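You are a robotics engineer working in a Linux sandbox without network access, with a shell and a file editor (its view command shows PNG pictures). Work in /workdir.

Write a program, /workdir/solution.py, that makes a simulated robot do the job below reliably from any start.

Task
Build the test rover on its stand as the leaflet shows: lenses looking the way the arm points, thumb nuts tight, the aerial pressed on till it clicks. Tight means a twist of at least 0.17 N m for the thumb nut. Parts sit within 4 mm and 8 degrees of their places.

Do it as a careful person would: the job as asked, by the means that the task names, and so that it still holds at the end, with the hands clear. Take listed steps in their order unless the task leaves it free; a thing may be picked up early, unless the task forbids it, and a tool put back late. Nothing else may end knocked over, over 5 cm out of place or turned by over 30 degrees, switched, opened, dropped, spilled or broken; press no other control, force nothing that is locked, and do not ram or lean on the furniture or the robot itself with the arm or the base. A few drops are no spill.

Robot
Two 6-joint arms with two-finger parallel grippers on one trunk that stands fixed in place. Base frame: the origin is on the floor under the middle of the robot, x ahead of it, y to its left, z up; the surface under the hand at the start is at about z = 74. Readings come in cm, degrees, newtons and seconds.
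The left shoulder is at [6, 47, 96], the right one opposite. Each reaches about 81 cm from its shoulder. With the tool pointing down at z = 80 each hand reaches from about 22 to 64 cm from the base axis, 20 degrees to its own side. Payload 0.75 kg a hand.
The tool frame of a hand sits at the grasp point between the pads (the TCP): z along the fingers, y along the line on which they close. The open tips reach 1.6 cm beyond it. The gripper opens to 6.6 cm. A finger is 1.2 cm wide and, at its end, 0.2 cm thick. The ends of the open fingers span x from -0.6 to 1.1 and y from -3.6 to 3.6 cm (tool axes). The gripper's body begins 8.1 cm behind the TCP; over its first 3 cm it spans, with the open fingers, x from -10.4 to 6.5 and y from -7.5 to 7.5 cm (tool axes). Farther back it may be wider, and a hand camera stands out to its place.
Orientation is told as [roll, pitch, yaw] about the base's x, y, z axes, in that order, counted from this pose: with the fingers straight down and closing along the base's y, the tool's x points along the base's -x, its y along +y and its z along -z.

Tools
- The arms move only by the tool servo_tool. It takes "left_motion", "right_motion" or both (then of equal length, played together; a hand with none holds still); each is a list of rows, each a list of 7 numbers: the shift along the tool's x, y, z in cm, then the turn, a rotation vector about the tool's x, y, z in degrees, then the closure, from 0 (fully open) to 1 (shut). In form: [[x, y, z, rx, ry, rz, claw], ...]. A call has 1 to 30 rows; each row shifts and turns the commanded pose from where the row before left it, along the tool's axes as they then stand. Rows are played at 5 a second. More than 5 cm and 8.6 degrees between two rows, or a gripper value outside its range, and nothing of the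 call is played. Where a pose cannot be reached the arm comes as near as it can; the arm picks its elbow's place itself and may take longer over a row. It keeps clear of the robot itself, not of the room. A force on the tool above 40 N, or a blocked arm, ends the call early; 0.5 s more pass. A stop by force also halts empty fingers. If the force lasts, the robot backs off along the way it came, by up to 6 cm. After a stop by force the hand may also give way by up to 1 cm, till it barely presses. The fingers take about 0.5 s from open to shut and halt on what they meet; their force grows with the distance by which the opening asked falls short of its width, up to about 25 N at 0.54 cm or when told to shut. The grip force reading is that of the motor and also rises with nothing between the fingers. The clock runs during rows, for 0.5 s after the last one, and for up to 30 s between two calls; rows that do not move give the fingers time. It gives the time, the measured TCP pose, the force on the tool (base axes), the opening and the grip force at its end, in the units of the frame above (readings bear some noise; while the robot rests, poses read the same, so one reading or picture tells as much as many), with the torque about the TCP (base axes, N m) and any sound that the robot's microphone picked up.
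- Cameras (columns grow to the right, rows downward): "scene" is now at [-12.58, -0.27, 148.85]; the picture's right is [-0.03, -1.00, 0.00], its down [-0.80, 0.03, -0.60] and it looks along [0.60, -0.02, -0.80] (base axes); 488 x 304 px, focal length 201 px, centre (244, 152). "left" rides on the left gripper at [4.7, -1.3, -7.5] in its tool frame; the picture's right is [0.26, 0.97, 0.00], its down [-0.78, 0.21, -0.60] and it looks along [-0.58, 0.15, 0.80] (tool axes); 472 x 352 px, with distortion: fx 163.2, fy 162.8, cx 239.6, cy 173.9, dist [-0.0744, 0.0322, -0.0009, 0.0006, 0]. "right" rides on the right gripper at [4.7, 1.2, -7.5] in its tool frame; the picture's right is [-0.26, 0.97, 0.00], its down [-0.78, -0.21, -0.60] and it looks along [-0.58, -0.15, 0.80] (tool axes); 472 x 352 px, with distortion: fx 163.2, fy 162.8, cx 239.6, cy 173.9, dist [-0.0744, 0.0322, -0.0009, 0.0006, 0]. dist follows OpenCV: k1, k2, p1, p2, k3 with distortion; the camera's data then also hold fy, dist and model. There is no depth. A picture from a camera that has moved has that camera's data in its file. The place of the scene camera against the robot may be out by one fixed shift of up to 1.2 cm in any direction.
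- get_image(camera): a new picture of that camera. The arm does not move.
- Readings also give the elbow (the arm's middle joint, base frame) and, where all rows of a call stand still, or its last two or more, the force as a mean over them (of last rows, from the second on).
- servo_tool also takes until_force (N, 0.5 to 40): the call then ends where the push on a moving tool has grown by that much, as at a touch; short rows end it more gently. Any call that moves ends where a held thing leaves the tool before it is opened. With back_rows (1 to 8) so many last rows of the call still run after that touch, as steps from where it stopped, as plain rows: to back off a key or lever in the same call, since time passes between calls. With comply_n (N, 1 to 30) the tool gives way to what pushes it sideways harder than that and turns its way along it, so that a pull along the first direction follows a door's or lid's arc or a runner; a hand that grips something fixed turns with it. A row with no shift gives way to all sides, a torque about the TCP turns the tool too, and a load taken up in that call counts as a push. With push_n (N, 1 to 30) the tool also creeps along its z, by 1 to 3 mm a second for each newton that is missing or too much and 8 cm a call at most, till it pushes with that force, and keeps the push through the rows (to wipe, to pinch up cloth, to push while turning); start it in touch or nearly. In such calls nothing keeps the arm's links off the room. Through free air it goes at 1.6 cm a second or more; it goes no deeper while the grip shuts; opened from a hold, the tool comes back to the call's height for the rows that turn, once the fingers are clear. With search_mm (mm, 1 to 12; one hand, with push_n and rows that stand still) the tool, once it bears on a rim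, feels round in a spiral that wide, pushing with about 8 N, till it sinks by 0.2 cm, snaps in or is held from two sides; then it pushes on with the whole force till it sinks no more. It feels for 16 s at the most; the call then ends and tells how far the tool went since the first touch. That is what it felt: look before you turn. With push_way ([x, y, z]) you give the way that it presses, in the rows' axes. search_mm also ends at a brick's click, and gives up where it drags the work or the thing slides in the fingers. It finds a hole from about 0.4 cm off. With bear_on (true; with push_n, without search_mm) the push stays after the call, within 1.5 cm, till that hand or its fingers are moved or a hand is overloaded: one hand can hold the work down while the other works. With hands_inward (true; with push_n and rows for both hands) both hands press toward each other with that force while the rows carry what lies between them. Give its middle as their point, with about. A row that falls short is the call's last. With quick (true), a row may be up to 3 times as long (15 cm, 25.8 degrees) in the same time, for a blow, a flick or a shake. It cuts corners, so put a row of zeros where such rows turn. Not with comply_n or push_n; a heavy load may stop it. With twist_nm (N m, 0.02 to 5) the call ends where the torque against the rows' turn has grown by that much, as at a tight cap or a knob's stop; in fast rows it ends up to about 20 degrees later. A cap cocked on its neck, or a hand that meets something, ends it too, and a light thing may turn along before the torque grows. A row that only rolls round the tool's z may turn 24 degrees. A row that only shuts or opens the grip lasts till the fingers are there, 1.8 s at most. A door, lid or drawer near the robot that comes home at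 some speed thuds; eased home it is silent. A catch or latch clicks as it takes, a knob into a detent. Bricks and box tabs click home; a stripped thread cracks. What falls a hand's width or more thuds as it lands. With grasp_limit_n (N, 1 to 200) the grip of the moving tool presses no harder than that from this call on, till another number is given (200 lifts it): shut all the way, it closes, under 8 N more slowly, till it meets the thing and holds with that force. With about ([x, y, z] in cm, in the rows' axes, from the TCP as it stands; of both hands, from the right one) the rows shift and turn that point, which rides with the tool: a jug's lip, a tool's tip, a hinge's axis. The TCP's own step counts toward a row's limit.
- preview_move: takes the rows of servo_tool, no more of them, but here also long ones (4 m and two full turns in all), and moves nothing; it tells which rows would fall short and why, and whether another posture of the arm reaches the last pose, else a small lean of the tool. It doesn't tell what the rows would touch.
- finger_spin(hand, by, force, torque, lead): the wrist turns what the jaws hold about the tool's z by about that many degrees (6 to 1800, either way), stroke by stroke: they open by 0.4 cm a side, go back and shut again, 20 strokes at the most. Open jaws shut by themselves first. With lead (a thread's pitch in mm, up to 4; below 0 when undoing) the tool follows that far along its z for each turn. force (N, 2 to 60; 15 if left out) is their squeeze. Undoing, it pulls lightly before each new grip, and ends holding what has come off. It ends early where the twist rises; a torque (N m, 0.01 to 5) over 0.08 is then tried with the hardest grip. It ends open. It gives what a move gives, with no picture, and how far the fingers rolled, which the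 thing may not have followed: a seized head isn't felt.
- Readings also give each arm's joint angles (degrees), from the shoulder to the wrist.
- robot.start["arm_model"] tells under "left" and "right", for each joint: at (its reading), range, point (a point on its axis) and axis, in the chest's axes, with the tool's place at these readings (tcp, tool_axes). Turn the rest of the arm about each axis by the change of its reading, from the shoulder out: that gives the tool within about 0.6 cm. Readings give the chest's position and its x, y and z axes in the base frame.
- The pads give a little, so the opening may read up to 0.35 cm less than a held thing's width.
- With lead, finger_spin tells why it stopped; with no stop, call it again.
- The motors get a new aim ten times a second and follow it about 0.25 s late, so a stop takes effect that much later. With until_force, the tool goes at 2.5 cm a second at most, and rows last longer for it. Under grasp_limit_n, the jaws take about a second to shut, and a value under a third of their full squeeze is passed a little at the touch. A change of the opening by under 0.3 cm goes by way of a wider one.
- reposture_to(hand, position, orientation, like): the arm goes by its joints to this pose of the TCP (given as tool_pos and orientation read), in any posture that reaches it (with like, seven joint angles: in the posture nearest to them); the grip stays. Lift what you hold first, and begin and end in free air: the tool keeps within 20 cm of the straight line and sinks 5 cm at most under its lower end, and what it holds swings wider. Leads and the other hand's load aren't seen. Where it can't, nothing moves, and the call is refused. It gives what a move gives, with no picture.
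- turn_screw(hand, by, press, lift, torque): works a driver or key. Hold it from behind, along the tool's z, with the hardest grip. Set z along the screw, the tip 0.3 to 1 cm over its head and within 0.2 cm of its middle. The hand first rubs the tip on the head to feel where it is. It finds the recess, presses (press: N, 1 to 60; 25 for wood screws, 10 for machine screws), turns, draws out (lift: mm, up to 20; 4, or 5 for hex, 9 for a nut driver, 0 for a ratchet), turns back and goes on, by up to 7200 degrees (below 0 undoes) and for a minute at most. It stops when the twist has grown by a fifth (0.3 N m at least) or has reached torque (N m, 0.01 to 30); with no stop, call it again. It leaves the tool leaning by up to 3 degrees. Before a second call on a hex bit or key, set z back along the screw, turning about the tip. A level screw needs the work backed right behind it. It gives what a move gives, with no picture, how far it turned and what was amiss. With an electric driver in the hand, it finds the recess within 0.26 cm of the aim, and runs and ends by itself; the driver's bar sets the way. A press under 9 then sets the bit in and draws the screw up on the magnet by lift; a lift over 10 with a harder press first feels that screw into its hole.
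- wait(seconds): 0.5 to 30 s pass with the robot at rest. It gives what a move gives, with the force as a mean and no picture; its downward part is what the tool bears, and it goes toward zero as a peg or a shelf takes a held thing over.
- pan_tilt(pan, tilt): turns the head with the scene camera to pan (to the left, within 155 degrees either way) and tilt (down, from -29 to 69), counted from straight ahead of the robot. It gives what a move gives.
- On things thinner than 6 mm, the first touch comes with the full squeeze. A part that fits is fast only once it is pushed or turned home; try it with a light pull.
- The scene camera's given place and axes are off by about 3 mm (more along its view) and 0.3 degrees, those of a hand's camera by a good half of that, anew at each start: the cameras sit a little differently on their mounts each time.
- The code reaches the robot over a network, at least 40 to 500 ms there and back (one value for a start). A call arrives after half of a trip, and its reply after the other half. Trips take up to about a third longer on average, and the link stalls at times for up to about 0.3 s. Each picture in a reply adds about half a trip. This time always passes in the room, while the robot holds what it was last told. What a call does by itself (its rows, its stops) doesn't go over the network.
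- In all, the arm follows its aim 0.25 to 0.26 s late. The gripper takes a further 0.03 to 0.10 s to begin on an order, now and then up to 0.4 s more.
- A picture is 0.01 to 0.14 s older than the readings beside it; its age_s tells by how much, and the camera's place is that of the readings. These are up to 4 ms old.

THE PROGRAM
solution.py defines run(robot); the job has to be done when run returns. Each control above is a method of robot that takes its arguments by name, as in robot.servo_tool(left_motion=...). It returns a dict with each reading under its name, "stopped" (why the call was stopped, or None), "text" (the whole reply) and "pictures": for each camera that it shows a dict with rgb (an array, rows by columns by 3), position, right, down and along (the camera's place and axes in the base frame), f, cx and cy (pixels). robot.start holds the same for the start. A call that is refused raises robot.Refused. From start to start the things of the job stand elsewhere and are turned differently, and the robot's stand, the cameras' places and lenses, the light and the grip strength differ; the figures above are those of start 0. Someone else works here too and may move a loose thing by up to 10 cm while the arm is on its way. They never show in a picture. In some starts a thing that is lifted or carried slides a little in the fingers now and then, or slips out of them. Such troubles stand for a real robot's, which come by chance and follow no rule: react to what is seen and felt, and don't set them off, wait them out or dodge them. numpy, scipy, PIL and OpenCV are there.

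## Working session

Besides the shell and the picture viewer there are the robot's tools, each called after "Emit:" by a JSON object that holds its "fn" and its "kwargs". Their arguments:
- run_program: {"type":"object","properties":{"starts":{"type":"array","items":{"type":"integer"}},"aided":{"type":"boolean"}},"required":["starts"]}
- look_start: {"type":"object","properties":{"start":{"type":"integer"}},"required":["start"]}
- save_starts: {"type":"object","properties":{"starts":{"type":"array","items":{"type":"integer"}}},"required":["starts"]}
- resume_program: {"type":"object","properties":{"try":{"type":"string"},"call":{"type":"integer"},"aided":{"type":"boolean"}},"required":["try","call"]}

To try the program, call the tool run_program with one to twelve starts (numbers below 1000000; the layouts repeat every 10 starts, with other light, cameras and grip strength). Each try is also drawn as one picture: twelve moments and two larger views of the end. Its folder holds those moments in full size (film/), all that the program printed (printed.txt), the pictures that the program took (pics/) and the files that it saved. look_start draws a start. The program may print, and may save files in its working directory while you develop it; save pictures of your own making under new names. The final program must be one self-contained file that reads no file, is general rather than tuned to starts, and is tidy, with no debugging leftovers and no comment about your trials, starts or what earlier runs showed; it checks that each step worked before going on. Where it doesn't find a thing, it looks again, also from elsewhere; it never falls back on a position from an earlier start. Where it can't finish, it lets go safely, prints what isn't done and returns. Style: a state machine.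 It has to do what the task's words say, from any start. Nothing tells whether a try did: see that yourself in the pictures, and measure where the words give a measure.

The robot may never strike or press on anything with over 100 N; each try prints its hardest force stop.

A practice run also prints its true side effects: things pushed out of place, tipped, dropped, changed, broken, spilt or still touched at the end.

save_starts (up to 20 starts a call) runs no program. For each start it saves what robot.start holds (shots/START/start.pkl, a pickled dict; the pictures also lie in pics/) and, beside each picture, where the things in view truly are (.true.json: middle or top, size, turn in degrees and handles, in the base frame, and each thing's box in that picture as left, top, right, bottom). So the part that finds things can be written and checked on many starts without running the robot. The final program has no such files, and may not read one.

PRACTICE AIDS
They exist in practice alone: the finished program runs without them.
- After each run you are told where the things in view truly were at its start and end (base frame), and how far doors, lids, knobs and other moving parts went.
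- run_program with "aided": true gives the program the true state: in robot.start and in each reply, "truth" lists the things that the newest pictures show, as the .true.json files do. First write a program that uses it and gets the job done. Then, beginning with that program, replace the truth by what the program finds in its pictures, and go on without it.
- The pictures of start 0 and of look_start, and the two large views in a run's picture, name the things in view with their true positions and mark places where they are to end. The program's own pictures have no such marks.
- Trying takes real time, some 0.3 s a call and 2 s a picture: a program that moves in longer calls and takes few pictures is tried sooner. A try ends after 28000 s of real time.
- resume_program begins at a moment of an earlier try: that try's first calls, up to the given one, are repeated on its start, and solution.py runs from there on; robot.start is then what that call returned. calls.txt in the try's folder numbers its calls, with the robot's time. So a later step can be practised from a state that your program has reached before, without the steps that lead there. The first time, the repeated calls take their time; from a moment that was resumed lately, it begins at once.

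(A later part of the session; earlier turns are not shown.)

```bash
cd /workdir; cat src/75_move.py
```

```text
# ---------------------------------------------------------------- moving


class Stopped(Trouble):
    """The robot has ended a motion early."""


def claw_for(width):
    return float(np.clip(0.988 - width / 6.76, 0, 1))


def straight(arm, start, end):
    """Joint angles along the straight way between two poses of the tool."""
    twists = np.outer(np.linspace(0, 1, 10), twist_between(start, end, start[:3, 3]))
    path = arm.solve(screw(twists, start[:3, 3]) @ start)
    if abs(np.diff(path, axis=0)).max() > 25:
        raise Trouble("out of reach")
    return path


class Mover:
    """The robot's controls, in terms of true poses on the bench."""

    def __init__(self, robot, world):
        self.robot, self.world, self.reply, self.clicked = robot, world, None, False

    def call(self, arm, control, **arguments):
        self.reply = getattr(self.robot, control)(**arguments)
        text = self.reply["text"]
        for sound in re.findall("snap|click|pop", " ".join(re.findall("heard:.*", text))):
            self.clicked = sound != "pop"
        for each in self.world.arms:
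            each.read(self.reply)
        self.world.follow_hands()
        if self.reply["stopped"] or "stopped in row" in text or "out of reach" in text:
            arm.aim, arm.strays = arm.joints, np.inf
            if arm.part and "left the tool" in text:
                arm.part.misses, arm.part = 2, None
            raise Stopped(self.reply["stopped"] or "the arm fell short")

    def aim_at(self, arm, aim):
        """Gives the joints this very aim. Rows are relative, and let it stray a little with each call."""
        aim = np.clip(aim, *JOINT_ENDS)
        tool = arm.shoulder @ links(aim)[2]
        angles = Rotation.from_matrix(tool[:3, :3] * (-1, 1, -1)).as_euler("xyz", degrees=True)
        try:
            self.call(arm, "reposture_to", hand=arm.side, position=tool[:3, 3].tolist(), orientation=angles.tolist(),
                      like=np.insert(aim, 2, 0).tolist())
            arm.aim, arm.strays = aim, 0
        except self.robot.Refused:
            DEV_SAY("REFUSED", aim, __import__("sys").exc_info()[1])  # DEV
            self.send(arm, [aim])

    def step(self, arm, tool):
        """A short and exact motion. A joint that goes on the same way keeps the lag that friction has given it."""
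        change = arm.solve(tool) - arm.joints
        if abs(change).max() > 35:
            raise Trouble("out of reach")
        before = np.zeros(6) if arm.strays else arm.heading
        arm.heading = np.where(abs(change) > 0.04, np.sign(change), before)
        onward = (arm.heading == before) & (before != 0)
        self.aim_at(arm, np.where(onward, arm.aim + change, arm.aim_for(arm.joints + change, arm.heading)))

    def approach(self, arm, tools):
        """Steps through poses, each step making up for the error of the one before."""
        for tool in tools:
            self.step(arm, tool)
        if norm((arm.tool - tools[-1])[:3, 3]) > 0.7:
            raise Trouble("something is in the way")

    def send(self, arm, aims, claws=None, **options):
        """Takes the arm's aim through these joint angles, a row for each."""
        aims, rows = np.vstack([arm.aim, np.clip(aims, *JOINT_ENDS)]), []
        claws = np.broadcast_to(arm.claw if claws is None else claws, len(aims) - 1)
        poses, longest = links(aims)[2], 2.95 if options.get("quick") else 0.98
        for step, claw in zip(inverse(poses[:-1]) @ poses[1:], claws):
            twist = twist_between(np.eye(4), step, np.zeros(3))
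            count = 1 + int(max(norm(twist[3:]) / 5, np.degrees(norm(twist[:3])) / 8.6) / longest)
            rows += [np.r_[twist[3:] @ rotation_by(twist[:3] * n / count) / count, np.degrees(twist[:3]) / count,
                           claw].tolist() for n in range(count)]
        arm.aim, arm.claw, arm.strays = aims[-1], claws[-1], arm.strays + 1
        for first in range(0, len(rows), 30):
            self.call(arm, "servo_tool", **{arm.side + "_motion": rows[first:first + 30]}, **options)

    def trace(self, arm, paths, pace=1.0, **options):
        """Follows paths of joint angles one after the other, easing into and out of each."""
        joints = [arm.joints[None]]
        for path, pace in zip(paths, np.broadcast_to(pace, len(paths))):
            poses = links(path)[2]
            lengths = np.r_[0, np.maximum(norm(np.diff(poses[:, :3, 3], axis=0), axis=1) / 4,
                                          angle_between(poses[1:], poses[:-1]) / 8).cumsum()] / pace
            speeds = np.ones(int(lengths[-1]) + 2)
            speeds[[0, -1]] = 0.4
            marks = speeds.cumsum() * lengths[-1] / speeds.sum()
            joints.append(np.transpose([np.interp(marks, lengths, column) for column in path.T]))
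        joints = np.vstack(joints)
        changes = joints[1:] - joints[np.maximum(np.arange(len(joints) - 1) - 1, 0)]
        changes[-1] = joints[-1] - paths[-1][len(paths[-1]) // 2]
        self.send(arm, arm.aim_for(joints[1:], changes), **options)

    def travel(self, arm, joints):
        if arm.strays > 12:
            self.relax(arm)
        stops = [arm.joints] + free_path(self.world, arm, np.clip(joints, *JOINT_ENDS))
        self.trace(arm, [np.linspace(a, b, 20) for a, b in zip(stops, stops[1:])])

    def slide(self, arm, tool, pace=0.3):
        """Moves the tool along a straight line."""
        self.trace(arm, [straight(arm, arm.tool, tool)], pace)

    def relax(self, arm):
        """Aims at where the arm is, so that it pushes on nothing."""
        arm.heading = np.zeros(6)
        self.aim_at(arm, arm.aim_for(arm.joints, 0))

    def press(self, arm, point, newtons):
        """Leans straight down on a point with this much more force."""
        torques = -newtons / 100 * np.degrees(arm.sway(1, point)[5, :6])
        self.aim_at(arm, arm.aim + torques / STIFFNESS)

    def wiggle(self, arm, radius=0.7, turns=3):
        """Lets the wrist lead the tool round in a spiral, out and back in."""
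        angles = np.arange(1, 6 * turns + 1) * np.pi / 3
        sizes = np.degrees(radius / HAND) * np.sin(angles / turns / 2) ** 2
        swing = np.zeros((len(angles), 6))
        swing[:, 3] = sizes * np.cos(angles) / max(np.sin(np.radians(arm.joints[4])), 0.4)
        swing[:, 4] = sizes * np.sin(angles)
        swing[:, 5] = 2 * sizes * np.sin(1.5 * angles)
        self.send(arm, arm.aim + swing)

    def open(self, arm, width):
        if abs(claw_for(width) - arm.claw) > 0.05:
            self.send(arm, [arm.aim], claw_for(width))

    def park(self, arm):
        if abs(arm.joints - PARKED)[:3].max() > 8:
            self.travel(arm, np.r_[PARKED[:5], arm.joints[5]])

    def withdraw(self, arm):
        """Takes a hand that is among things the way that clears them best."""
        if not arm.part and arm.claw == 1:
            self.open(arm, arm.width + PLAY)
        if self.world.room(arm, arm.joints[None], 3)[0] < 1.5:
            back = -arm.tool[:3, 2]
            ways = unit([EZ, back, EZ + back] if arm.part else [back, EZ + back, EZ])
            paths = np.clip(arm.solve(frame(position=ways[:, None] * np.c_[:6]) @ arm.tool), *JOINT_ENDS)
            merits = [self.world.room(arm, path, 3).mean() - 0.2 * n - abs(path - arm.joints).max() / 100
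                      for n, path in enumerate(paths)]
            self.trace(arm, [paths[np.argmax(merits)]], 0.3)

    def look(self, arm):
        picture = self.robot.get_image(camera=arm.side)["pictures"][arm.side]
        return self.world.observe(arm, self.world.view_from(arm, picture))


class Descent:
    """The way of a held part down into a place. A seat on the rover may move with each picture.

    It keeps the odds of where the hole truly is, which fall wherever the part has met the rim.
    """

    OFFSETS = np.mgrid[-12:13, -12:13].reshape(2, -1).T / 20
    CATCH = 0.13

    def __init__(self, mover, arm, pose):
        self.mover, self.world, self.arm, self.part, self.pose = mover, mover.world, arm, arm.part, pose
        kind = self.part.kind
        self.job = next((job for job in self.world.open_jobs(kind) if self.world.sits(Part(kind, pose), job)), None)
        self.depth = kind.depth if self.job or kind.at_home(pose) else 0
        self.odds = np.exp(-(norm(self.OFFSETS, axis=1) / 0.2) ** 1.5)

    @property
    def target(self):
        return shift(z=self.part.kind.proud) @ self.world.nearest_seat(self.job, self.pose) if self.job else self.pose

    @property
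    def height(self):
        return (self.part.pose - self.target)[2, 3]

    @property
    def give(self):
        """How far the aim may run on past a touch, before the push would turn the part in the fingers."""
        tool = self.arm.tool
        lever = abs(np.cross((self.part.pose - tool)[:3, 3], EZ) @ tool[:3, 1])
        return np.clip(1.2 / (lever + 0.1), 0.3, 0.9)

    def tool_at(self, height):
        offset = self.OFFSETS[(self.odds @ self.catches(self.OFFSETS)).argmax()]
        return shift(*offset, height) @ self.target @ self.arm.grip

    def catches(self, offsets):
        return np.exp(-(cdist(self.OFFSETS, offsets) / self.CATCH) ** 4)

    def sink(self, floor, give):
        """Steps down to a height, or till something holds the part back by `give`. Gives by how much it is held."""
        lag = 0
        for count in range(30):
            before = self.height
            if before < floor or lag > give:
                break
            stride = 0.28 if -0.6 < before - self.depth < 0.5 else 0.42
            free = lag < 0.15 and before > self.depth - 0.05
            self.mover.step(self.arm, self.tool_at(before - stride) if free else shift(z=-stride) @ self.arm.tool)
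            lag = max(lag + stride - (before - self.height), 0) if count > 1 else 0
            if lag < 0.15 and free:
                lag /= 2
        return lag

    def missed(self):
        self.odds *= 1 - 0.85 * self.catches([(self.part.pose - self.target)[:2, 3]])[:, 0]
        self.mover.step(self.arm, shift(z=max(self.depth - self.height, 0) + 1.4) @ self.arm.tool)
```

```bash
cd /workdir; cat src/80_build.py
```

```text
# ---------------------------------------------------------------- the state machine

NUDGED = spread((0.3, 0.3, 0.7), (0.1, 0.1, 0.02))
NUT_OPENING = 4.2
MOST_TROUBLES = 7
# What a part is taken for.
FIT, ASIDE, RAKE = range(3)


class Builder:
    """Each state is a method that does one step and gives the next state."""

    def __init__(self, robot):
        self.robot, self.world, self.mover, self.scout = robot, None, None, None
        self.job = self.part = self.route = self.stranded = None
        self.purpose, self.troubles = FIT, Counter()

    def run(self, state):
        while state:
            try:
                state = state()
            except (Trouble, self.robot.Refused) as trouble:
                DEV_TROUBLE(trouble)  # DEV
                self.troubles[self.job] += 1
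                state = self.recover if self.troubles[self.job] < MOST_TROUBLES + 6 else self.report

    # ---- bookkeeping

    def route_to_seat(self, part, job, regrips=3):
        return Planner(self.world, part, shift(z=job.kind.proud) @ self.world.seat(job) @ job.kind.twins).route(regrips)

    def route_aside(self, part):
        """The way to a free holder or, failing that, to a place on the mat where it can be taken again."""
        ghosts = [self.world.ghost(job) for job in self.world.open_jobs()]
        found = [Planner(self.world, part, vacant(self.world, part, part.kind.homes), ghosts).route(0)]
        for room, regrips in ((3.5, 0), (2, 0), (1, 0), (1.5, 3)):
            if found[-1][0] > 20:
                found.append(Planner(self.world, part, resting_poses(self.world, part, room, ghosts), ghosts).route(regrips))
        return min(found, key=lambda way: way[0])

    def first_of(self, parts, jobs):
        """Shares out parts among jobs. The hardest goes first, while the easy seats can still serve as holders."""
        costs = np.array([[min(self.route_to_seat(part, job, 0)[0], 20) if part.kind is job.kind else 999
                           for job in jobs] for part in parts])
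        blocks = np.array([[clearance([self.world.ghost(job)], carry(part.pose, part.shape.edges), 0, 2) < 1.5
                            for job in jobs] for part in parts])
        hindered = blocks.sum(0) > blocks

        def urgency(pair):
            part, job = parts[pair[0]], jobs[pair[1]]
            far = norm(self.world.seat(job)[:3, 3] - part.centre) / 10 + self.world.seat(job)[0, 3] / 5
            return (costs[pair] < 999, not hindered[pair], blocks[pair[0]].any(),
                    costs[pair] + far - 5 * self.troubles[job] - 8 * part.moves)

        row, column = max(zip(*linear_sum_assignment(costs + 30 * hindered * blocks.any(1)[:, None])), key=urgency)
        return parts[row], jobs[column]

    def begin(self, part, purpose):
        self.part, self.purpose = part, purpose
        part.moves += 1
        return self.plan if part.kind.at_home(part.pose) and part.moves == 1 else self.inspect

    # ---- states

    def survey(self):
        picture, fixed = self.robot.start["pictures"]["scene"], World([]).fixed
        for pan in (0, -20, 20, None):
            base = find_bench(picture, fixed)
            if base is not None:
                break
            if pan is None:
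                print("Not done: the stand was not found, so nothing is built.")
                return None
            self.robot.pan_tilt(pan=pan, tilt=48)
            picture = self.robot.get_image(camera="scene")["pictures"]["scene"]
        self.world = World([Arm(side, self.robot.start, base) for side in ("left", "right")], base)
        self.mover = Mover(self.robot, self.world)
        self.scout = Scout(self.mover)
        for arm in self.world.arms:
            self.mover.look(arm)
        for _ in range(2):
            if any(map(self.world.lacks, Scout.BY_SIZE)):
                self.scout.sweep()
                self.scout.follow_up()
        return self.choose

    def choose(self):
        """Takes a job of the first open step, after clearing away what would hinder it."""
        self.part = None
        jobs = [job for step in self.world.open_steps()[:1] for job in step if self.troubles[job] < MOST_TROUBLES]
        if not jobs:
            return self.finish
        for part in self.world.fitted:
            if part.job in jobs:
                self.part, self.job = part, part.job
                return self.tighten
        self.job = jobs[0]
        self.scout.follow_up()
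        for part in sorted(self.world.loose, key=lambda part: part.moves):
            if part.moves < 4 and in_the_way(self.world, part):
                return self.begin(part, ASIDE)
        parts = [part for part in self.world.loose if any(part.kind is job.kind for job in jobs)]
        if not parts:
            return self.search
        part, self.job = self.first_of(parts, jobs)
        return self.begin(part, FIT)

    def search(self):
        self.scout.sweep()
        self.troubles[self.job] += 2
        return self.choose

    def inspect(self):
        if not self.scout.inspect(self.part):
            raise Trouble("the part is not where it was")
        return self.plan

    def plan(self):
        part, held = self.part, self.world.holder(self.part)
        if self.purpose == FIT and not held and part.kind is not WHIP and self.world.sits(part, self.job):
            part.job = self.job
            return self.choose
        if self.purpose == RAKE:
            _, self.route = Planner(self.world, part, rake_line(self.world, self.stranded) @ MAST.twins).route()
        else:
            _, self.route = self.route_to_seat(part, self.job) if self.purpose == FIT else self.route_aside(part)
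        if part.kind is NUT and not held and part.centre[0] > 6 and abs(part.centre[1]) < 14 and part.pushes < 8:
            for mast in self.world.loose if part.shunned or not self.route else ():
                if mast.kind is MAST:
                    self.stranded, part.shunned = part, []
                    return self.begin(mast, RAKE)
        if not self.route:
            if held and self.purpose == RAKE:
                self.purpose = ASIDE
            raise Trouble("no way to bring it there")
        if not held:
            return self.pick
        last = (self.fit, self.set_down, self.rake)[self.purpose]
        return {AIR: self.hand_over, REST: self.set_down, SEAT: last}[self.route[0].station.role]

    def pick(self):
        arm = self.route[0].arm
        self.mover.park(self.world.other(arm))
        self.take(self.route[0])
        self.mover.slide(arm, shift(z=lift_for(self.world, self.part, self.part.pose)) @ arm.tool)
        self.watch(arm)
        return self.plan

    def hand_over(self):
        (giver, _, _, station), stage = self.route[:2]
        self.mover.park(stage.arm)
        self.mover.travel(giver, giver.solve(station.pose @ giver.grip))
        self.watch(giver)
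        self.take(stage)
        self.mover.open(giver, giver.width + PLAY + 0.3)
        self.mover.slide(giver, giver.tool @ shift(z=-STAND_OFF))
        self.mover.park(giver)
        self.watch(stage.arm)
        return self.plan

    def set_down(self):
        arm, _, _, station = self.route[0]
        if station.role == REST:
            self.part.shunned.append(arm.grip)
            self.troubles[self.job] += 0.4
        self.lower(arm, station.pose)
        if self.release(arm) < 0.55:
            self.part.misses = 2
        return self.choose if station.role == SEAT else self.inspect if self.part.misses else self.plan

    def rake(self):
        """Pushes a nut that no hand can get at along the back of the stand, with the foot of the mast."""
        (arm, _, _, station), nut, mover = self.route[0], self.stranded, self.mover
        way = rake_line(self.world, nut)[:3, 0]
        mover.park(self.world.other(arm))
        mover.travel(arm, arm.solve(shift(z=7) @ station.pose @ arm.grip))
        for height in (2.5, 0):
            self.watch(arm, height and not nut.pushes)
            mover.slide(arm, shift(z=height) @ station.pose @ arm.grip)
        mover.slide(arm, shift(*7 * way) @ station.pose @ arm.grip, 0.12)
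        mover.slide(arm, shift(*8 * EZ - way) @ arm.tool)
        nut.pose, nut.pushes = shift(*6 * way) @ nut.pose, nut.pushes + 1
        if not self.scout.inspect(nut) or nut.pushes >= 8 or pick_cost(self.world, nut, nut.pose) < 9:
            self.purpose = ASIDE
        return self.plan

    def fit(self):
        self.lower(self.route[0].arm, self.route[0].station.pose)
        return self.click if self.part.kind is WHIP else self.check

    def click(self):
        """Presses the aerial on, harder and harder, till it clicks."""
        for _ in range(7):
            self.mover.press(self.world.holder(self.part), self.part.centre, 3)
            if self.mover.clicked:
                self.part.fast = True
                return self.check
        raise Trouble("it does not click")

    def check(self):
        self.part.job = self.job
        if self.release(self.world.holder(self.part)) < 0.55 or not self.world.sits(self.part, self.job):
            self.verify(self.part)
        return self.choose

    def tighten(self):
        """Screws the nut down, stroke by stroke, till it holds against more than the twist that counts as tight."""
        nut, mover = self.part, self.mover
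        arm, grips = widest_swing(self.world, nut, NUT_OPENING)
        mover.park(self.world.other(arm))
        mover.open(arm, NUT_OPENING)
        mover.travel(arm, arm.solve(shift(*nut.pose[:3, 3] + 2 * EZ) @ grips[0]))
        if self.look(arm) < 0.5:
            self.verify(nut)
            raise Trouble("the nut was not seen")
        turned, stalls = 0, 0
        while stalls < 3 and turned < 3100:
            angle, stalled = self.stroke(arm, grips, (0, 1 / 3, 2 / 3)[stalls], 1, 0.21)
            turned, stalls = turned + angle, (stalls + 1 if angle < 60 else 1) if stalled else 0
        nut.fast = stalls == 3 or any(self.stroke(arm, grips, 0.5, 0.5, 0.17)[1] for _ in range(4))
        mover.slide(arm, shift(z=2) @ arm.tool @ shift(z=-3))
        self.world.loosen([nut], spread(0, (0, 0, 0.4)))
        self.world.loosen(self.world.fitted, NUDGED)
        mover.look(arm)
        DEV_SAY("  NUT at", (nut.pose - self.world.seat(self.job))[:3, 3], turned, stalls, nut.fast)  # DEV
        if not nut.fast:
            raise Trouble("the nut does not get tight")
        return self.choose

    def recover(self):
        """Gets the hands clear, and goes on with what they still hold."""
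        holder = self.world.holder(self.part)
        if holder and holder.width < max(self.part.kind.thinnest - 0.35, 0.03):
            holder.part, holder, self.part.misses = None, None, 2
        for arm in sorted(self.world.arms, key=lambda arm: arm is holder):
            self.mover.withdraw(arm)
        self.world.loosen(self.world.fitted, NUDGED)
        if not holder:
            return self.choose
        if self.troubles[self.job] >= MOST_TROUBLES:
            self.purpose = ASIDE
        self.watch(holder)
        return self.plan

    def finish(self):
        for arm in self.world.arms:
            self.mover.park(arm)
        return self.report

    def report(self):
        for name, count in Counter(job.kind.name for step in self.world.open_steps() for job in step).items():
            print(f"Not done: {count} x {name}")

    # ---- handling

    def opening(self, tool, width):
        """The widest opening for which there is room on the way to a grip."""
        widths = np.minimum(width + np.array([PLAY, 1.7, 2.4, 3.4]), WIDE_OPEN)
        tools = tool @ frame(position=np.outer((0, -1.5, -3, -STAND_OFF), EZ))
        gaps = hand_gaps(self.world.obstacles(), tools[:, None], widths, 0.8).min(0)
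        return widths[gaps > gaps.max() - 0.05][-1]

    def backing(self, contour):
        """How well a picture bears out the part's pose."""
        backing, count = contour.backing(self.part) if contour else (0, 99)
        return (backing * count + 0.6 * 8) / (count + 8)

    def look(self, arm):
        return self.backing(self.mover.look(arm))

    def watch(self, arm, aside=False):
        """Looks at what the hand holds, which may have slid or swung in the fingers; also with the other hand."""
        before = arm.grip
        self.world.loosen([self.part], arm.slack() / 4)
        seen = list(filter(None, [self.mover.look(arm)]))
        for distance in (17, 22, 28) if aside else ():
            if len(seen) < 2:
                seen += self.scout.view(self.part.pose[:3, 3], distance, seen, [self.world.other(arm)])
        seen = [contour for contour in seen if contour.backing(self.part)[1] > 10]
        if seen and min(map(self.backing, seen)) < 0.72 and self.scout.find_in_hand(arm, seen):
            self.world.restart(self.part, arm.slack())
            for eye in self.world.arms if aside else [arm]:
                self.look(eye)
        if aside:
            self.mover.park(self.world.other(arm))
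        if angle_between(before, arm.grip) > 12:
            raise Trouble("it has turned in the fingers")

    def take(self, stage):
        arm, part, mover = stage.arm, self.part, self.mover
        giver = self.world.holder(part)
        mover.open(arm, stage.width + 1.5 if giver else self.opening(part.pose @ stage.grip, stage.width))
        mover.travel(arm, arm.solve(part.pose @ stage.grip @ shift(z=-STAND_OFF)))
        part.shunned.append(stage.grip)
        for backs in ((4.2, 2.8), (1.7, 0.7, 0)):
            self.world.loosen([part], NUDGED)
            if self.look(arm) < 0.5:
                raise Trouble("the part is not where it was")
            mover.approach(arm, [part.pose @ stage.grip @ shift(z=-back) for back in backs])
        mover.send(arm, [arm.aim] * 5, np.r_[np.linspace(arm.claw, claw_for(stage.width - 0.4), 4)[1:], 1, 1])
        if not max(stage.width - 0.6, 0.03) < arm.width < stage.width + 0.3:
            raise Trouble("the grip missed")
        part.shunned.pop()
        if giver:
            giver.part = None
        off = twist_between(np.eye(4), inverse(part.pose @ stage.grip) @ arm.tool, np.zeros(3))
        arm.part, arm.grip = part, stage.grip @ screw(off * (0, 1, 0, 1, 0, 1))
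        self.world.restart(part, arm.slack())

    def lower(self, arm, pose):
        """Brings the held part over a place and down into it, feeling for the hole where it meets the rim."""
        mover, way = self.mover, Descent(self.mover, arm, pose)
        mover.park(self.world.other(arm))
        mover.travel(arm, arm.solve(way.tool_at(max(lift_for(self.world, self.part, way.target), way.depth + 3))))
        self.watch(arm)
        mover.slide(arm, way.tool_at(way.depth + 1.7))
        for attempt in range(12):
            if attempt % 3 == 0:
                self.watch(arm, way.depth and (attempt or not self.part.kind.stands or self.part.kind is HEAD))
            lag = way.sink(way.depth - 0.6, way.give if way.depth else 0.3)
            if not way.depth and way.height < 0.4 + 0.4 * attempt:
                return
            if way.height < way.depth - 0.4 and lag > way.give / 2:
                self.watch(arm)
            if way.height < way.depth - 0.35 and self.push_home(way):
                return
            way.missed()
            self.world.loosen(self.world.fitted, NUDGED / 4)
        self.part.shunned.append(arm.grip)
        raise Trouble("it does not go in")

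    def push_home(self, way):
        """Takes a part that has entered its hole to the bottom, shaking it where it binds. Tells whether it is there."""
        for _ in range(3):
            way.sink(-0.3, way.give + 0.15)
            if way.height > 0.15:
                self.mover.wiggle(way.arm)
            self.world.loosen(self.world.fitted, NUDGED)
            self.watch(way.arm)
            if not 0.22 < way.height < way.depth - 0.3:
                break
            self.mover.relax(way.arm)
            self.mover.step(way.arm, shift(z=way.height) @ way.target @ way.arm.grip)
        return way.height < 0.27

    def release(self, arm):
        """Lets go and draws back. Gives how well a picture bears out that the part has stayed."""
        part, mover = self.part, self.mover
        arm.part = None
        self.world.restart(part, spread(2, 0.15))
        self.world.loosen(self.world.fitted, NUDGED)
        mover.relax(arm)
        mover.open(arm, self.opening(arm.tool, arm.width + 0.2))
        mover.slide(arm, arm.tool @ shift(z=-STAND_OFF))
        return self.look(arm)

    def verify(self, part):
        """Looks at a fitted part from two sides, and then afresh, before it counts as loose again."""
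        self.world.loosen([part], spread(2, 0.15))
        views, part.misses = [], 1
        for distance in (21, 23):
            views += self.scout.view(part.centre, distance, views)
        if (part.misses or not self.world.sits(part, part.job)) and not (self.scout.inspect(part) and self.world.sits(part, part.job)):
            part.job, part.fast = None, not part.kind.proud
            raise Trouble("it does not sit")

    def stroke(self, arm, grips, share, pace, twist):
        """Grips the nut so far into the swing and turns it on. Gives the angle, and whether the twist stopped it."""
        mover, tools = self.mover, shift(*self.world.seat(self.job)[:3, 3] + 0.4 * EZ) @ grips
        first = int(share * len(grips))
        back = np.linspace(angle_between(grips, arm.tool).argmin(), first, 12).round().astype(int)
        over = arm.solve(shift(z=1.8) @ tools[back])
        mover.trace(arm, [np.array([arm.joints, over[0]]), over], (0.5, 2.5), quick=True)
        mover.approach(arm, [shift(z=height) @ tools[first] for height in (0.8, 0)])
        mover.open(arm, 0)
        if abs(arm.width - NUT.holds[0].width) > 0.5:
            raise Trouble("the grip missed")
        try:
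            mover.trace(arm, [arm.solve(tools[first:])], pace, twist_nm=twist)
            stalled = False
        except Stopped:
            stalled = True
        angle = 6 * (angle_between(grips, arm.tool).argmin() - first)
        DEV_SAY("  stroke", first, angle, len(grips), stalled, (arm.tool - tools[first + angle // 6])[:3, 3], arm.width, mover.reply[arm.side + "_moment"], (mover.reply["stopped"] or "")[10:90])  # DEV
        mover.open(arm, NUT_OPENING)
        return angle, stalled


def run(robot):
    builder = Builder(robot)
    builder.run(builder.survey)
DEV_TROUBLE = DEV_SAY = print  # DEV
```

```bash
cd /workdir; cat src/55_parts.py src/60_world.py
```

```text
# ---------------------------------------------------------------- the parts and the leaflet's steps

# A place where two fingers can hold a part: its middle, the line of closing, its width and a cost.
Hold = namedtuple("Hold", "point line width cost")
PAD = shift(-0.3, 0, 0)
PLAY = 1.1
# The cost of a hold with the very tips, for where there is no room for any other.
LAST_RESORT = 5.5


def across(line, width, points, cost=0):
    return [Hold(np.array(point, float), line, width, cost) for point in points]


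def around(width, points, cost=0, step=15, slant=0):
    lines = (turn(EZ, np.arange(0, 360 if slant else 180, step)) @ turn(EY, slant))[:, :3, 0]
    return [hold for line in lines for hold in across(line, width, points, cost)]


class Kind:
    """A kind of part: how it can be held, the turn that leaves it the same, and how deep it goes in.

    It may stand safely on the mat, have holders, or stay proud of its place till it is driven home.
    """

    def __init__(self, name, solids, holds, same_after, depth, stands=False, homes=(), proud=0):
        self.name, self.shape, self.holds = name, Shape(solids), holds
        self.twins, self.round = turn(EZ, np.arange(0, 360, same_after)), same_after < 90
        self.thinnest = min(hold.width for hold in holds)
        self.depth, self.stands, self.homes, self.proud = depth, stands, list(homes), proud

    def at_home(self, pose):
        return any(norm((home - pose)[:3, 3]) < 0.5 and pose[2, 2] > 0.99 for home in self.homes)

    @cached_property
    def grips(self):
        """Poses of the tool in the part's frame, with the widths and costs of these grips."""
        poses, widths, costs, alone = [], [], [], [Body(self.name, self.shape, np.eye(4))]

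        def touches(tools, width):
            balls = hand_balls(width)
            return clearance(alone, carry(tools, balls[:, :3]), balls[:, 3] * 1.1, 0.5) < 0.05

        for hold, (depth, cost) in itertools.product(self.holds, ((0.2, 0), (0.7, 0.5), (1.2, 1.5))):
            if hold.cost == LAST_RESORT and depth < 1:
                continue
            tilts = np.arange(0, 360, 7.5 if len(self.holds) <= 12 or hold.cost in (0, LAST_RESORT) else 15)
            closing = frame(position=hold.point) @ inverse(upright(hold.line)) @ turn(EX, (90, -90))
            tools = (closing[:, None] @ turn(EY, tilts) @ PAD @ shift(z=-depth)).reshape(-1, 4, 4)
            tools = tools[~touches(tools, hold.width + 0.4)]
            errors = frame(position=[(0.45, 0, 0.2), (-0.35, 0, 0.2)])[:, None]
            tight = touches(tools @ errors, hold.width + 0.4).any(0) | touches(tools, hold.width + PLAY + 0.4)
            poses += list(tools)
            widths += [hold.width] * len(tools)
            costs += list(hold.cost + cost + 3 * tight)
        return np.array(poses), np.array(widths), np.array(costs, float)


class Part(Body):
    def __init__(self, kind, pose):
        super().__init__(kind.name, kind.shape, pose)
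        self.kind, self.job, self.fast, self.shunned = kind, None, not kind.proud, []
        self.misses = self.moves = self.pushes = 0


CHASSIS = Kind("chassis", chassis_model(),
               across(EY, 0.3, [(x, y * 4.85, 3.3) for x in (-2.6, 2.6) for y in SIDES])
               + across(EX, 0.3, [(x * 9.85, y * 2.7, 3.3) for x in SIDES for y in SIDES], 4), 360, 1.1, True)
LEG = Kind("wheel leg", leg_model(),
           around(2.15, [(0, -3.9, 1.1)]) + across(EZ, 2.7, [(0, -4.1, 0.5)], 2)
           + across(EY, 2.7, [(1.6 * x, -3.9, 1.6 * z - 4.8) for x, z, _ in turn(EZ, range(0, 360, 45))[:, :3, 0]], 3),
           360, 2.0, homes=[shift(4 + 0.8 * x, y, 8.27) @ turn(EZ, 90 * x) for x in SIDES for y in (24, 32, 40)])
BATTERY = Kind("battery", battery_model(),
               across(EY, 3.6, [(0, 0, 1.9)]) + across(EY, 3.6, [(x * 1.9, 0, 2.3) for x in (-1, 0, 1)], 1.5)
               + across(EZ, 2.9, [(x * 1.9, 0, 1.43) for x in (-1, 0, 1)], 2), 180, 0.7, True)
COMPUTER = Kind("computer", computer_model(),
                across(EY, 4.2, [(0, 0, 1.5)]) + across(EX, 5.2, [(0, 0, 1.5)], 1)
                + across(EY, 4.2, [(x * 1.5, 0, 1.9) for x in (-1, 0, 1)], 1.5) + across(EX, 5.2, [(0, 0, 1.9)], 2)
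                + across(EZ, 2.9, [(0, 0, 1.43)], 2), 180, 0.7, True)
CORER = Kind("coring arm", arm_model(),
             around(1.8, [(0, -2.1, 1.2)]) + around(1.8, [(0, -6, 1)], 3, 30)
             + across(EZ, 2.85, [(0, -2.1, 0.83)], 1) + across(EX, 1.3, [(0, -0.3, 0.3)], 4), 360, 1.9,
             homes=shift(-17, -14, 3.14) @ turn(EZ, range(0, 360, 90)))
DECK = Kind("deck", deck_model(),
            across(EX, 2.65, [(0, 0, 1.4)]) + across(EY, 2.3, [(0, 0, 1.4)])
            + across(EZ, 0.35, [(x * 3.6, y * 5.7, 0.19) for x in SIDES for y in SIDES], 6), 360, 1.9, True)
NUT = Kind("thumb nut", nut_model(), around(2.45, [(0, 0, 1.2)]) + around(2.45, [(0, 0, 1.45)], 2)
           + around(2.5, [(0, 0, 1.45)], LAST_RESORT, slant=15) + across(EZ, 1.8, [(0, 0, 0.9)], 5),
           30, 0.95, True, proud=0.46)
WING = Kind("solar wing", wing_model(),
            across(EX, 3, [(0, 0, 0.9)]) + across(EY, 2.1, [(0, 0, 1.1)], 1)
            + across(EZ, 0.2, [(x * 5.1, y, 0.36) for x in SIDES for y in (-2.3, -4)] + [(0, -6, 0.36)], 5),
            360, 1.4,
            homes=[shift(0.38 * x - 5.3, y, 1.65) @ turn(EZ, 90 * x) for x in SIDES for y in (-24.5, -39)])
MAST = Kind("mast", mast_model(),
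            around(1.4, [(0, 0, 4.6)], 0, 30) + around(1.4, [(0, 0, 8.4)], 1, 30)
            + around(1.8, [(0, 0, 10.1)], 3, 45), 90, 1.6, homes=[shift(-17, 16)])
WHIP = Kind("red aerial", whip_model(),
            around(1.55, [(0, 0, 1.1)]) + around(0.4, [(0, 0, 4.5)], 6, 30), 30, 0.65, homes=[shift(-17, -8)], proud=0.25)
DISH = Kind("dish", dish_model(), around(1.35, [(0, 0, 2.5)]) + around(5, [(0, 0, 4.3)], 2, 30), 30, 1.3,
            homes=[shift(-17, -1)])
HEAD = Kind("camera head", head_model(),
            across(EX, 2.8, [(0, 0, 2.7)], 1) + across(EY, 5.4, [(0, 0, 2.3)])
            + across(EX, 3.6, [(0.4, y * 1.7, 2.3) for y in SIDES], 2)
            + across(EZ, 2, [(0, y * 2, 2.26) for y in SIDES], 3), 360, 1.2, True)

# A part's place: the kind of part that it goes onto (none for the stand), and its pose on that.
Job = namedtuple("Job", "kind onto x y z yaw")
LEAFLET = [
    [Job(CHASSIS, None, *STAND_AT, 4.5, -90)],
    [Job(LEG, CHASSIS, x, y * 5.53, 3.88, 90 + 90 * y) for x in (-7.8, 0, 7.8) for y in SIDES],
    [Job(BATTERY, CHASSIS, -4, 0, 0.4, 0), Job(COMPUTER, CHASSIS, 3.8, 0, 0.4, 0)],
    [Job(CORER, CHASSIS, 10.53, 0, 3.88, 90)],
    [Job(DECK, CHASSIS, 0, 0, 4.49, 0)],
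    [Job(NUT, CHASSIS, x * 8.6, 0, 4.87, 0) for x in SIDES],
    [Job(WING, DECK, 0, y * 5.38, 1.78, 90 + 90 * y) for y in SIDES],
    [Job(MAST, DECK, 5, -3, 0.4, 0), Job(WHIP, DECK, -4.5, -3.4, 0.4, 0), Job(DISH, DECK, -4.5, 3.02, 0.4, 0)],
    [Job(HEAD, MAST, 0, 0, 10.4, 0)]]


# ---------------------------------------------------------------- what the robot believes

RESTING = spread((0.4, 0.4, 2), (0.15, 0.15, 0.07))
PER_PICTURE = spread(0.15, 0.015)


class World:
    """The poses of the parts and the errors of the arms, with their joint doubt (a Kalman filter)."""

    def __init__(self, arms, base=np.eye(4)):
        self.fixed = [Body(model.__name__, Shape(model()), np.eye(4))
                      for model in (table_model, stand_model, rack_model, holders_model)]
        self.beyond = [Body("beyond", Shape([solid], 5), np.eye(4)) for solid in keep_out(base)]
        self.arms, self.parts, self.slots, self.doubt = arms, [], {}, np.zeros((0, 0))
        for arm in arms:
            self.restart(arm, arm.DOUBT)

    def restart(self, thing, doubt):
        """Gives a thing a doubt that is not bound up with that of others."""
        if thing not in self.slots:
            self.slots[thing] = slice(len(self.doubt), len(self.doubt) + len(doubt))
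            self.doubt = block_diag(self.doubt, doubt)
        slot = self.slots[thing]
        self.doubt[slot], self.doubt[:, slot] = 0, 0
        self.doubt[slot, slot] = doubt

    def add(self, part, doubt):
        self.parts.append(part)
        self.restart(part, doubt)

    def remove(self, part):
        gone = self.slots.pop(part)
        self.parts.remove(part)
        self.doubt = np.delete(np.delete(self.doubt, gone, 0), gone, 1)
        for thing, slot in self.slots.items():
            if slot.start > gone.start:
                self.slots[thing] = slice(slot.start - 6, slot.stop - 6)

    def lacks(self, kind):
        return sum(job.kind is kind for step in LEAFLET for job in step) - sum(part.kind is kind for part in self.parts)

    @property
    def fitted(self):
        return sorted((part for part in self.parts if part.job), key=lambda part: part.kind is not CHASSIS)

    @property
    def loose(self):
        return [part for part in self.parts if not part.job]

    def open_steps(self):
        done = [part.job for part in self.fitted if part.fast]
        return list(filter(None, ([job for job in step if job not in done] for step in LEAFLET)))

    def open_jobs(self, kind=None):
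        return [job for step in self.open_steps() for job in step if kind in (None, job.kind)]

    def seat(self, job):
        """The pose that a job's part is to have."""
        if job is None:
            return np.eye(4)
        under = next((other for step in LEAFLET for other in step if other.kind is job.onto), None)
        base = self.seat(under)
        for poses in (part.pose @ part.kind.twins for part in self.fitted if part.job == under):
            base = poses[angle_between(poses, base).argmin()]
        return base @ shift(job.x, job.y, job.z) @ turn(EZ, job.yaw)

    def nearest_seat(self, job, pose):
        seats = self.seat(job) @ job.kind.twins
        if job.kind.round:
            local = inverse(seats[0]) @ pose
            return seats[0] @ turn(EZ, np.degrees(np.arctan2(local[1, 0], local[0, 0])))
        return seats[angle_between(seats, pose).argmin()]

    def sits(self, part, job):
        seat = self.nearest_seat(job, part.pose)
        off = (part.pose - seat)[:3, 3]
        off[2] -= np.clip(off[2], -0.2, 0 if part.fast else part.kind.proud)
        return norm(off) < 0.3 and angle_between(part.pose, seat) < 6.5

    def ghost(self, job):
        return Part(job.kind, self.seat(job))

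    def ghosts_before(self, kind):
        """What has yet to go onto the rover before it is this kind's turn."""
        steps = itertools.takewhile(lambda step: all(job.kind is not kind for job in step), self.open_steps())
        return [self.ghost(job) for step in steps for job in step]

    def loosen(self, parts, doubt):
        """Allows for a motion that the parts may have made together."""
        gearing = np.zeros((len(self.doubt), 6))
        for part in parts:
            gearing[self.slots[part]] = np.eye(6)
            gearing[self.slots[part]][3:, :3] = skew(parts[0].centre - part.centre)
        self.doubt += gearing @ doubt @ gearing.T

    def holder(self, part):
        return next((arm for arm in self.arms if part and arm.part is part), None)

    def other(self, arm):
        return self.arms[arm is self.arms[0]]

    def obstacles(self, *without):
        return self.fixed + self.beyond + [part for part in self.parts if part not in without]

    def room(self, arm, joints, enough, other_at=None):
        """The least gap round an arm and its load, for each set of joint angles."""
        other, (centres, radii) = self.other(arm), arm.balls(joints, True)
        others, sizes = other.balls(other.joints if other_at is None else other_at)
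        gaps = clearance(self.obstacles(arm.part), centres, radii, enough)
        for n in np.flatnonzero(cdist(centres[:, 0], others).min(1) < 35):
            gaps[n] = min(gaps[n], (cdist(centres[n], others) - sizes - radii[:, None]).min())
        return gaps

    def follow_hands(self):
        for arm in self.arms:
            if arm.part:
                arm.part.pose = arm.tool @ inverse(arm.grip)

    def forget_drift(self, arm):
        kept = np.exp(-0.02 - abs(arm.joints - arm.seen_at).max() / 60)
        slot = slice(self.slots[arm].stop - 6, self.slots[arm].stop)
        arm.errors[-1] *= kept
        self.doubt[slot] *= kept
        self.doubt[:, slot] *= kept
        self.doubt[slot, slot] += (1 - kept ** 2) * arm.DRIFT
        arm.seen_at = arm.joints

    def view_from(self, arm, picture):
        arm.read_picture(picture)
        for each in self.arms:
            self.forget_drift(each)
        self.follow_hands()
        _, tool, camera = arm.frames(arm.joints)
        view, other = View(picture, camera), self.other(arm)
        view.hide_balls(*other.balls(other.joints))
        view.hide_fingers(inverse(tool) @ camera, arm.width)
        return view

    def observe(self, arm, view):
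        """Learns from a hand's picture. Gives its contour, or None where it fits nowhere."""
        first = Contour(view, self.fixed + self.parts, (), 1, 6)
        counts = np.bincount(first.owner, minlength=len(first.bodies))[len(self.fixed):]
        parts = [part for part, count in zip(self.parts, counts) if count > 8]
        gearing = np.zeros((6 + 6 * len(parts), len(self.doubt)))
        gearing[:6, self.slots[arm]] = arm.sway(2, view.centre)
        for rows, part in zip(gearing[6:].reshape(-1, 6, len(self.doubt)), parts):
            holder = self.holder(part)
            rows[:, self.slots[part]] = np.kron(np.eye(2), holder.tool[:3, :3] if holder else np.eye(3))
            if holder:
                rows[:, self.slots[holder]] = holder.sway(1, part.centre)
        tries = []
        for extra in (0, 0.05, 0.3, 0.3, 1):
            doubt = self.doubt.copy()
            doubt[self.slots[arm], self.slots[arm]] += extra * arm.DOUBT
            before = gearing @ doubt @ gearing.T + np.kron(np.eye(1 + len(parts)), PER_PICTURE)
            fit = Fit([view] + parts, before)
            contour = fit.run(first)
            tries.append((contour.backing()[0] - 0.05 * (extra > 0), view.pose, doubt, before, fit, contour))
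            fit.undo()
            if tries[-1][0] > 0.65:
                break
        backing, pose, doubt, before, fit, contour = max(tries, key=lambda found: found[0])
        if backing < 0.5:
            return None
        gain = doubt @ gearing.T @ fit.stiffness
        doubt -= gain @ (before - fit.doubt) @ gain.T
        view.pose, self.doubt = pose, (doubt + doubt.T) / 2
        self.correct(gain @ fit.twists)
        for part in parts:
            backing, count = contour.backing(part)
            if count > 20:
                part.misses = part.misses + (backing < 0.35) if backing < 0.55 else 0
        return contour

    def correct(self, change):
        for part in self.parts:
            holder, twist = self.holder(part), change[self.slots[part]]
            if holder:
                holder.grip = holder.grip @ inverse(screw(twist, carry(inverse(holder.grip), part.shape.middle)))
            else:
                part.pose = screw(twist, part.centre) @ part.pose
        for arm in self.arms:
            arm.errors += change[self.slots[arm]].reshape(5, 6)
        self.follow_hands()
```

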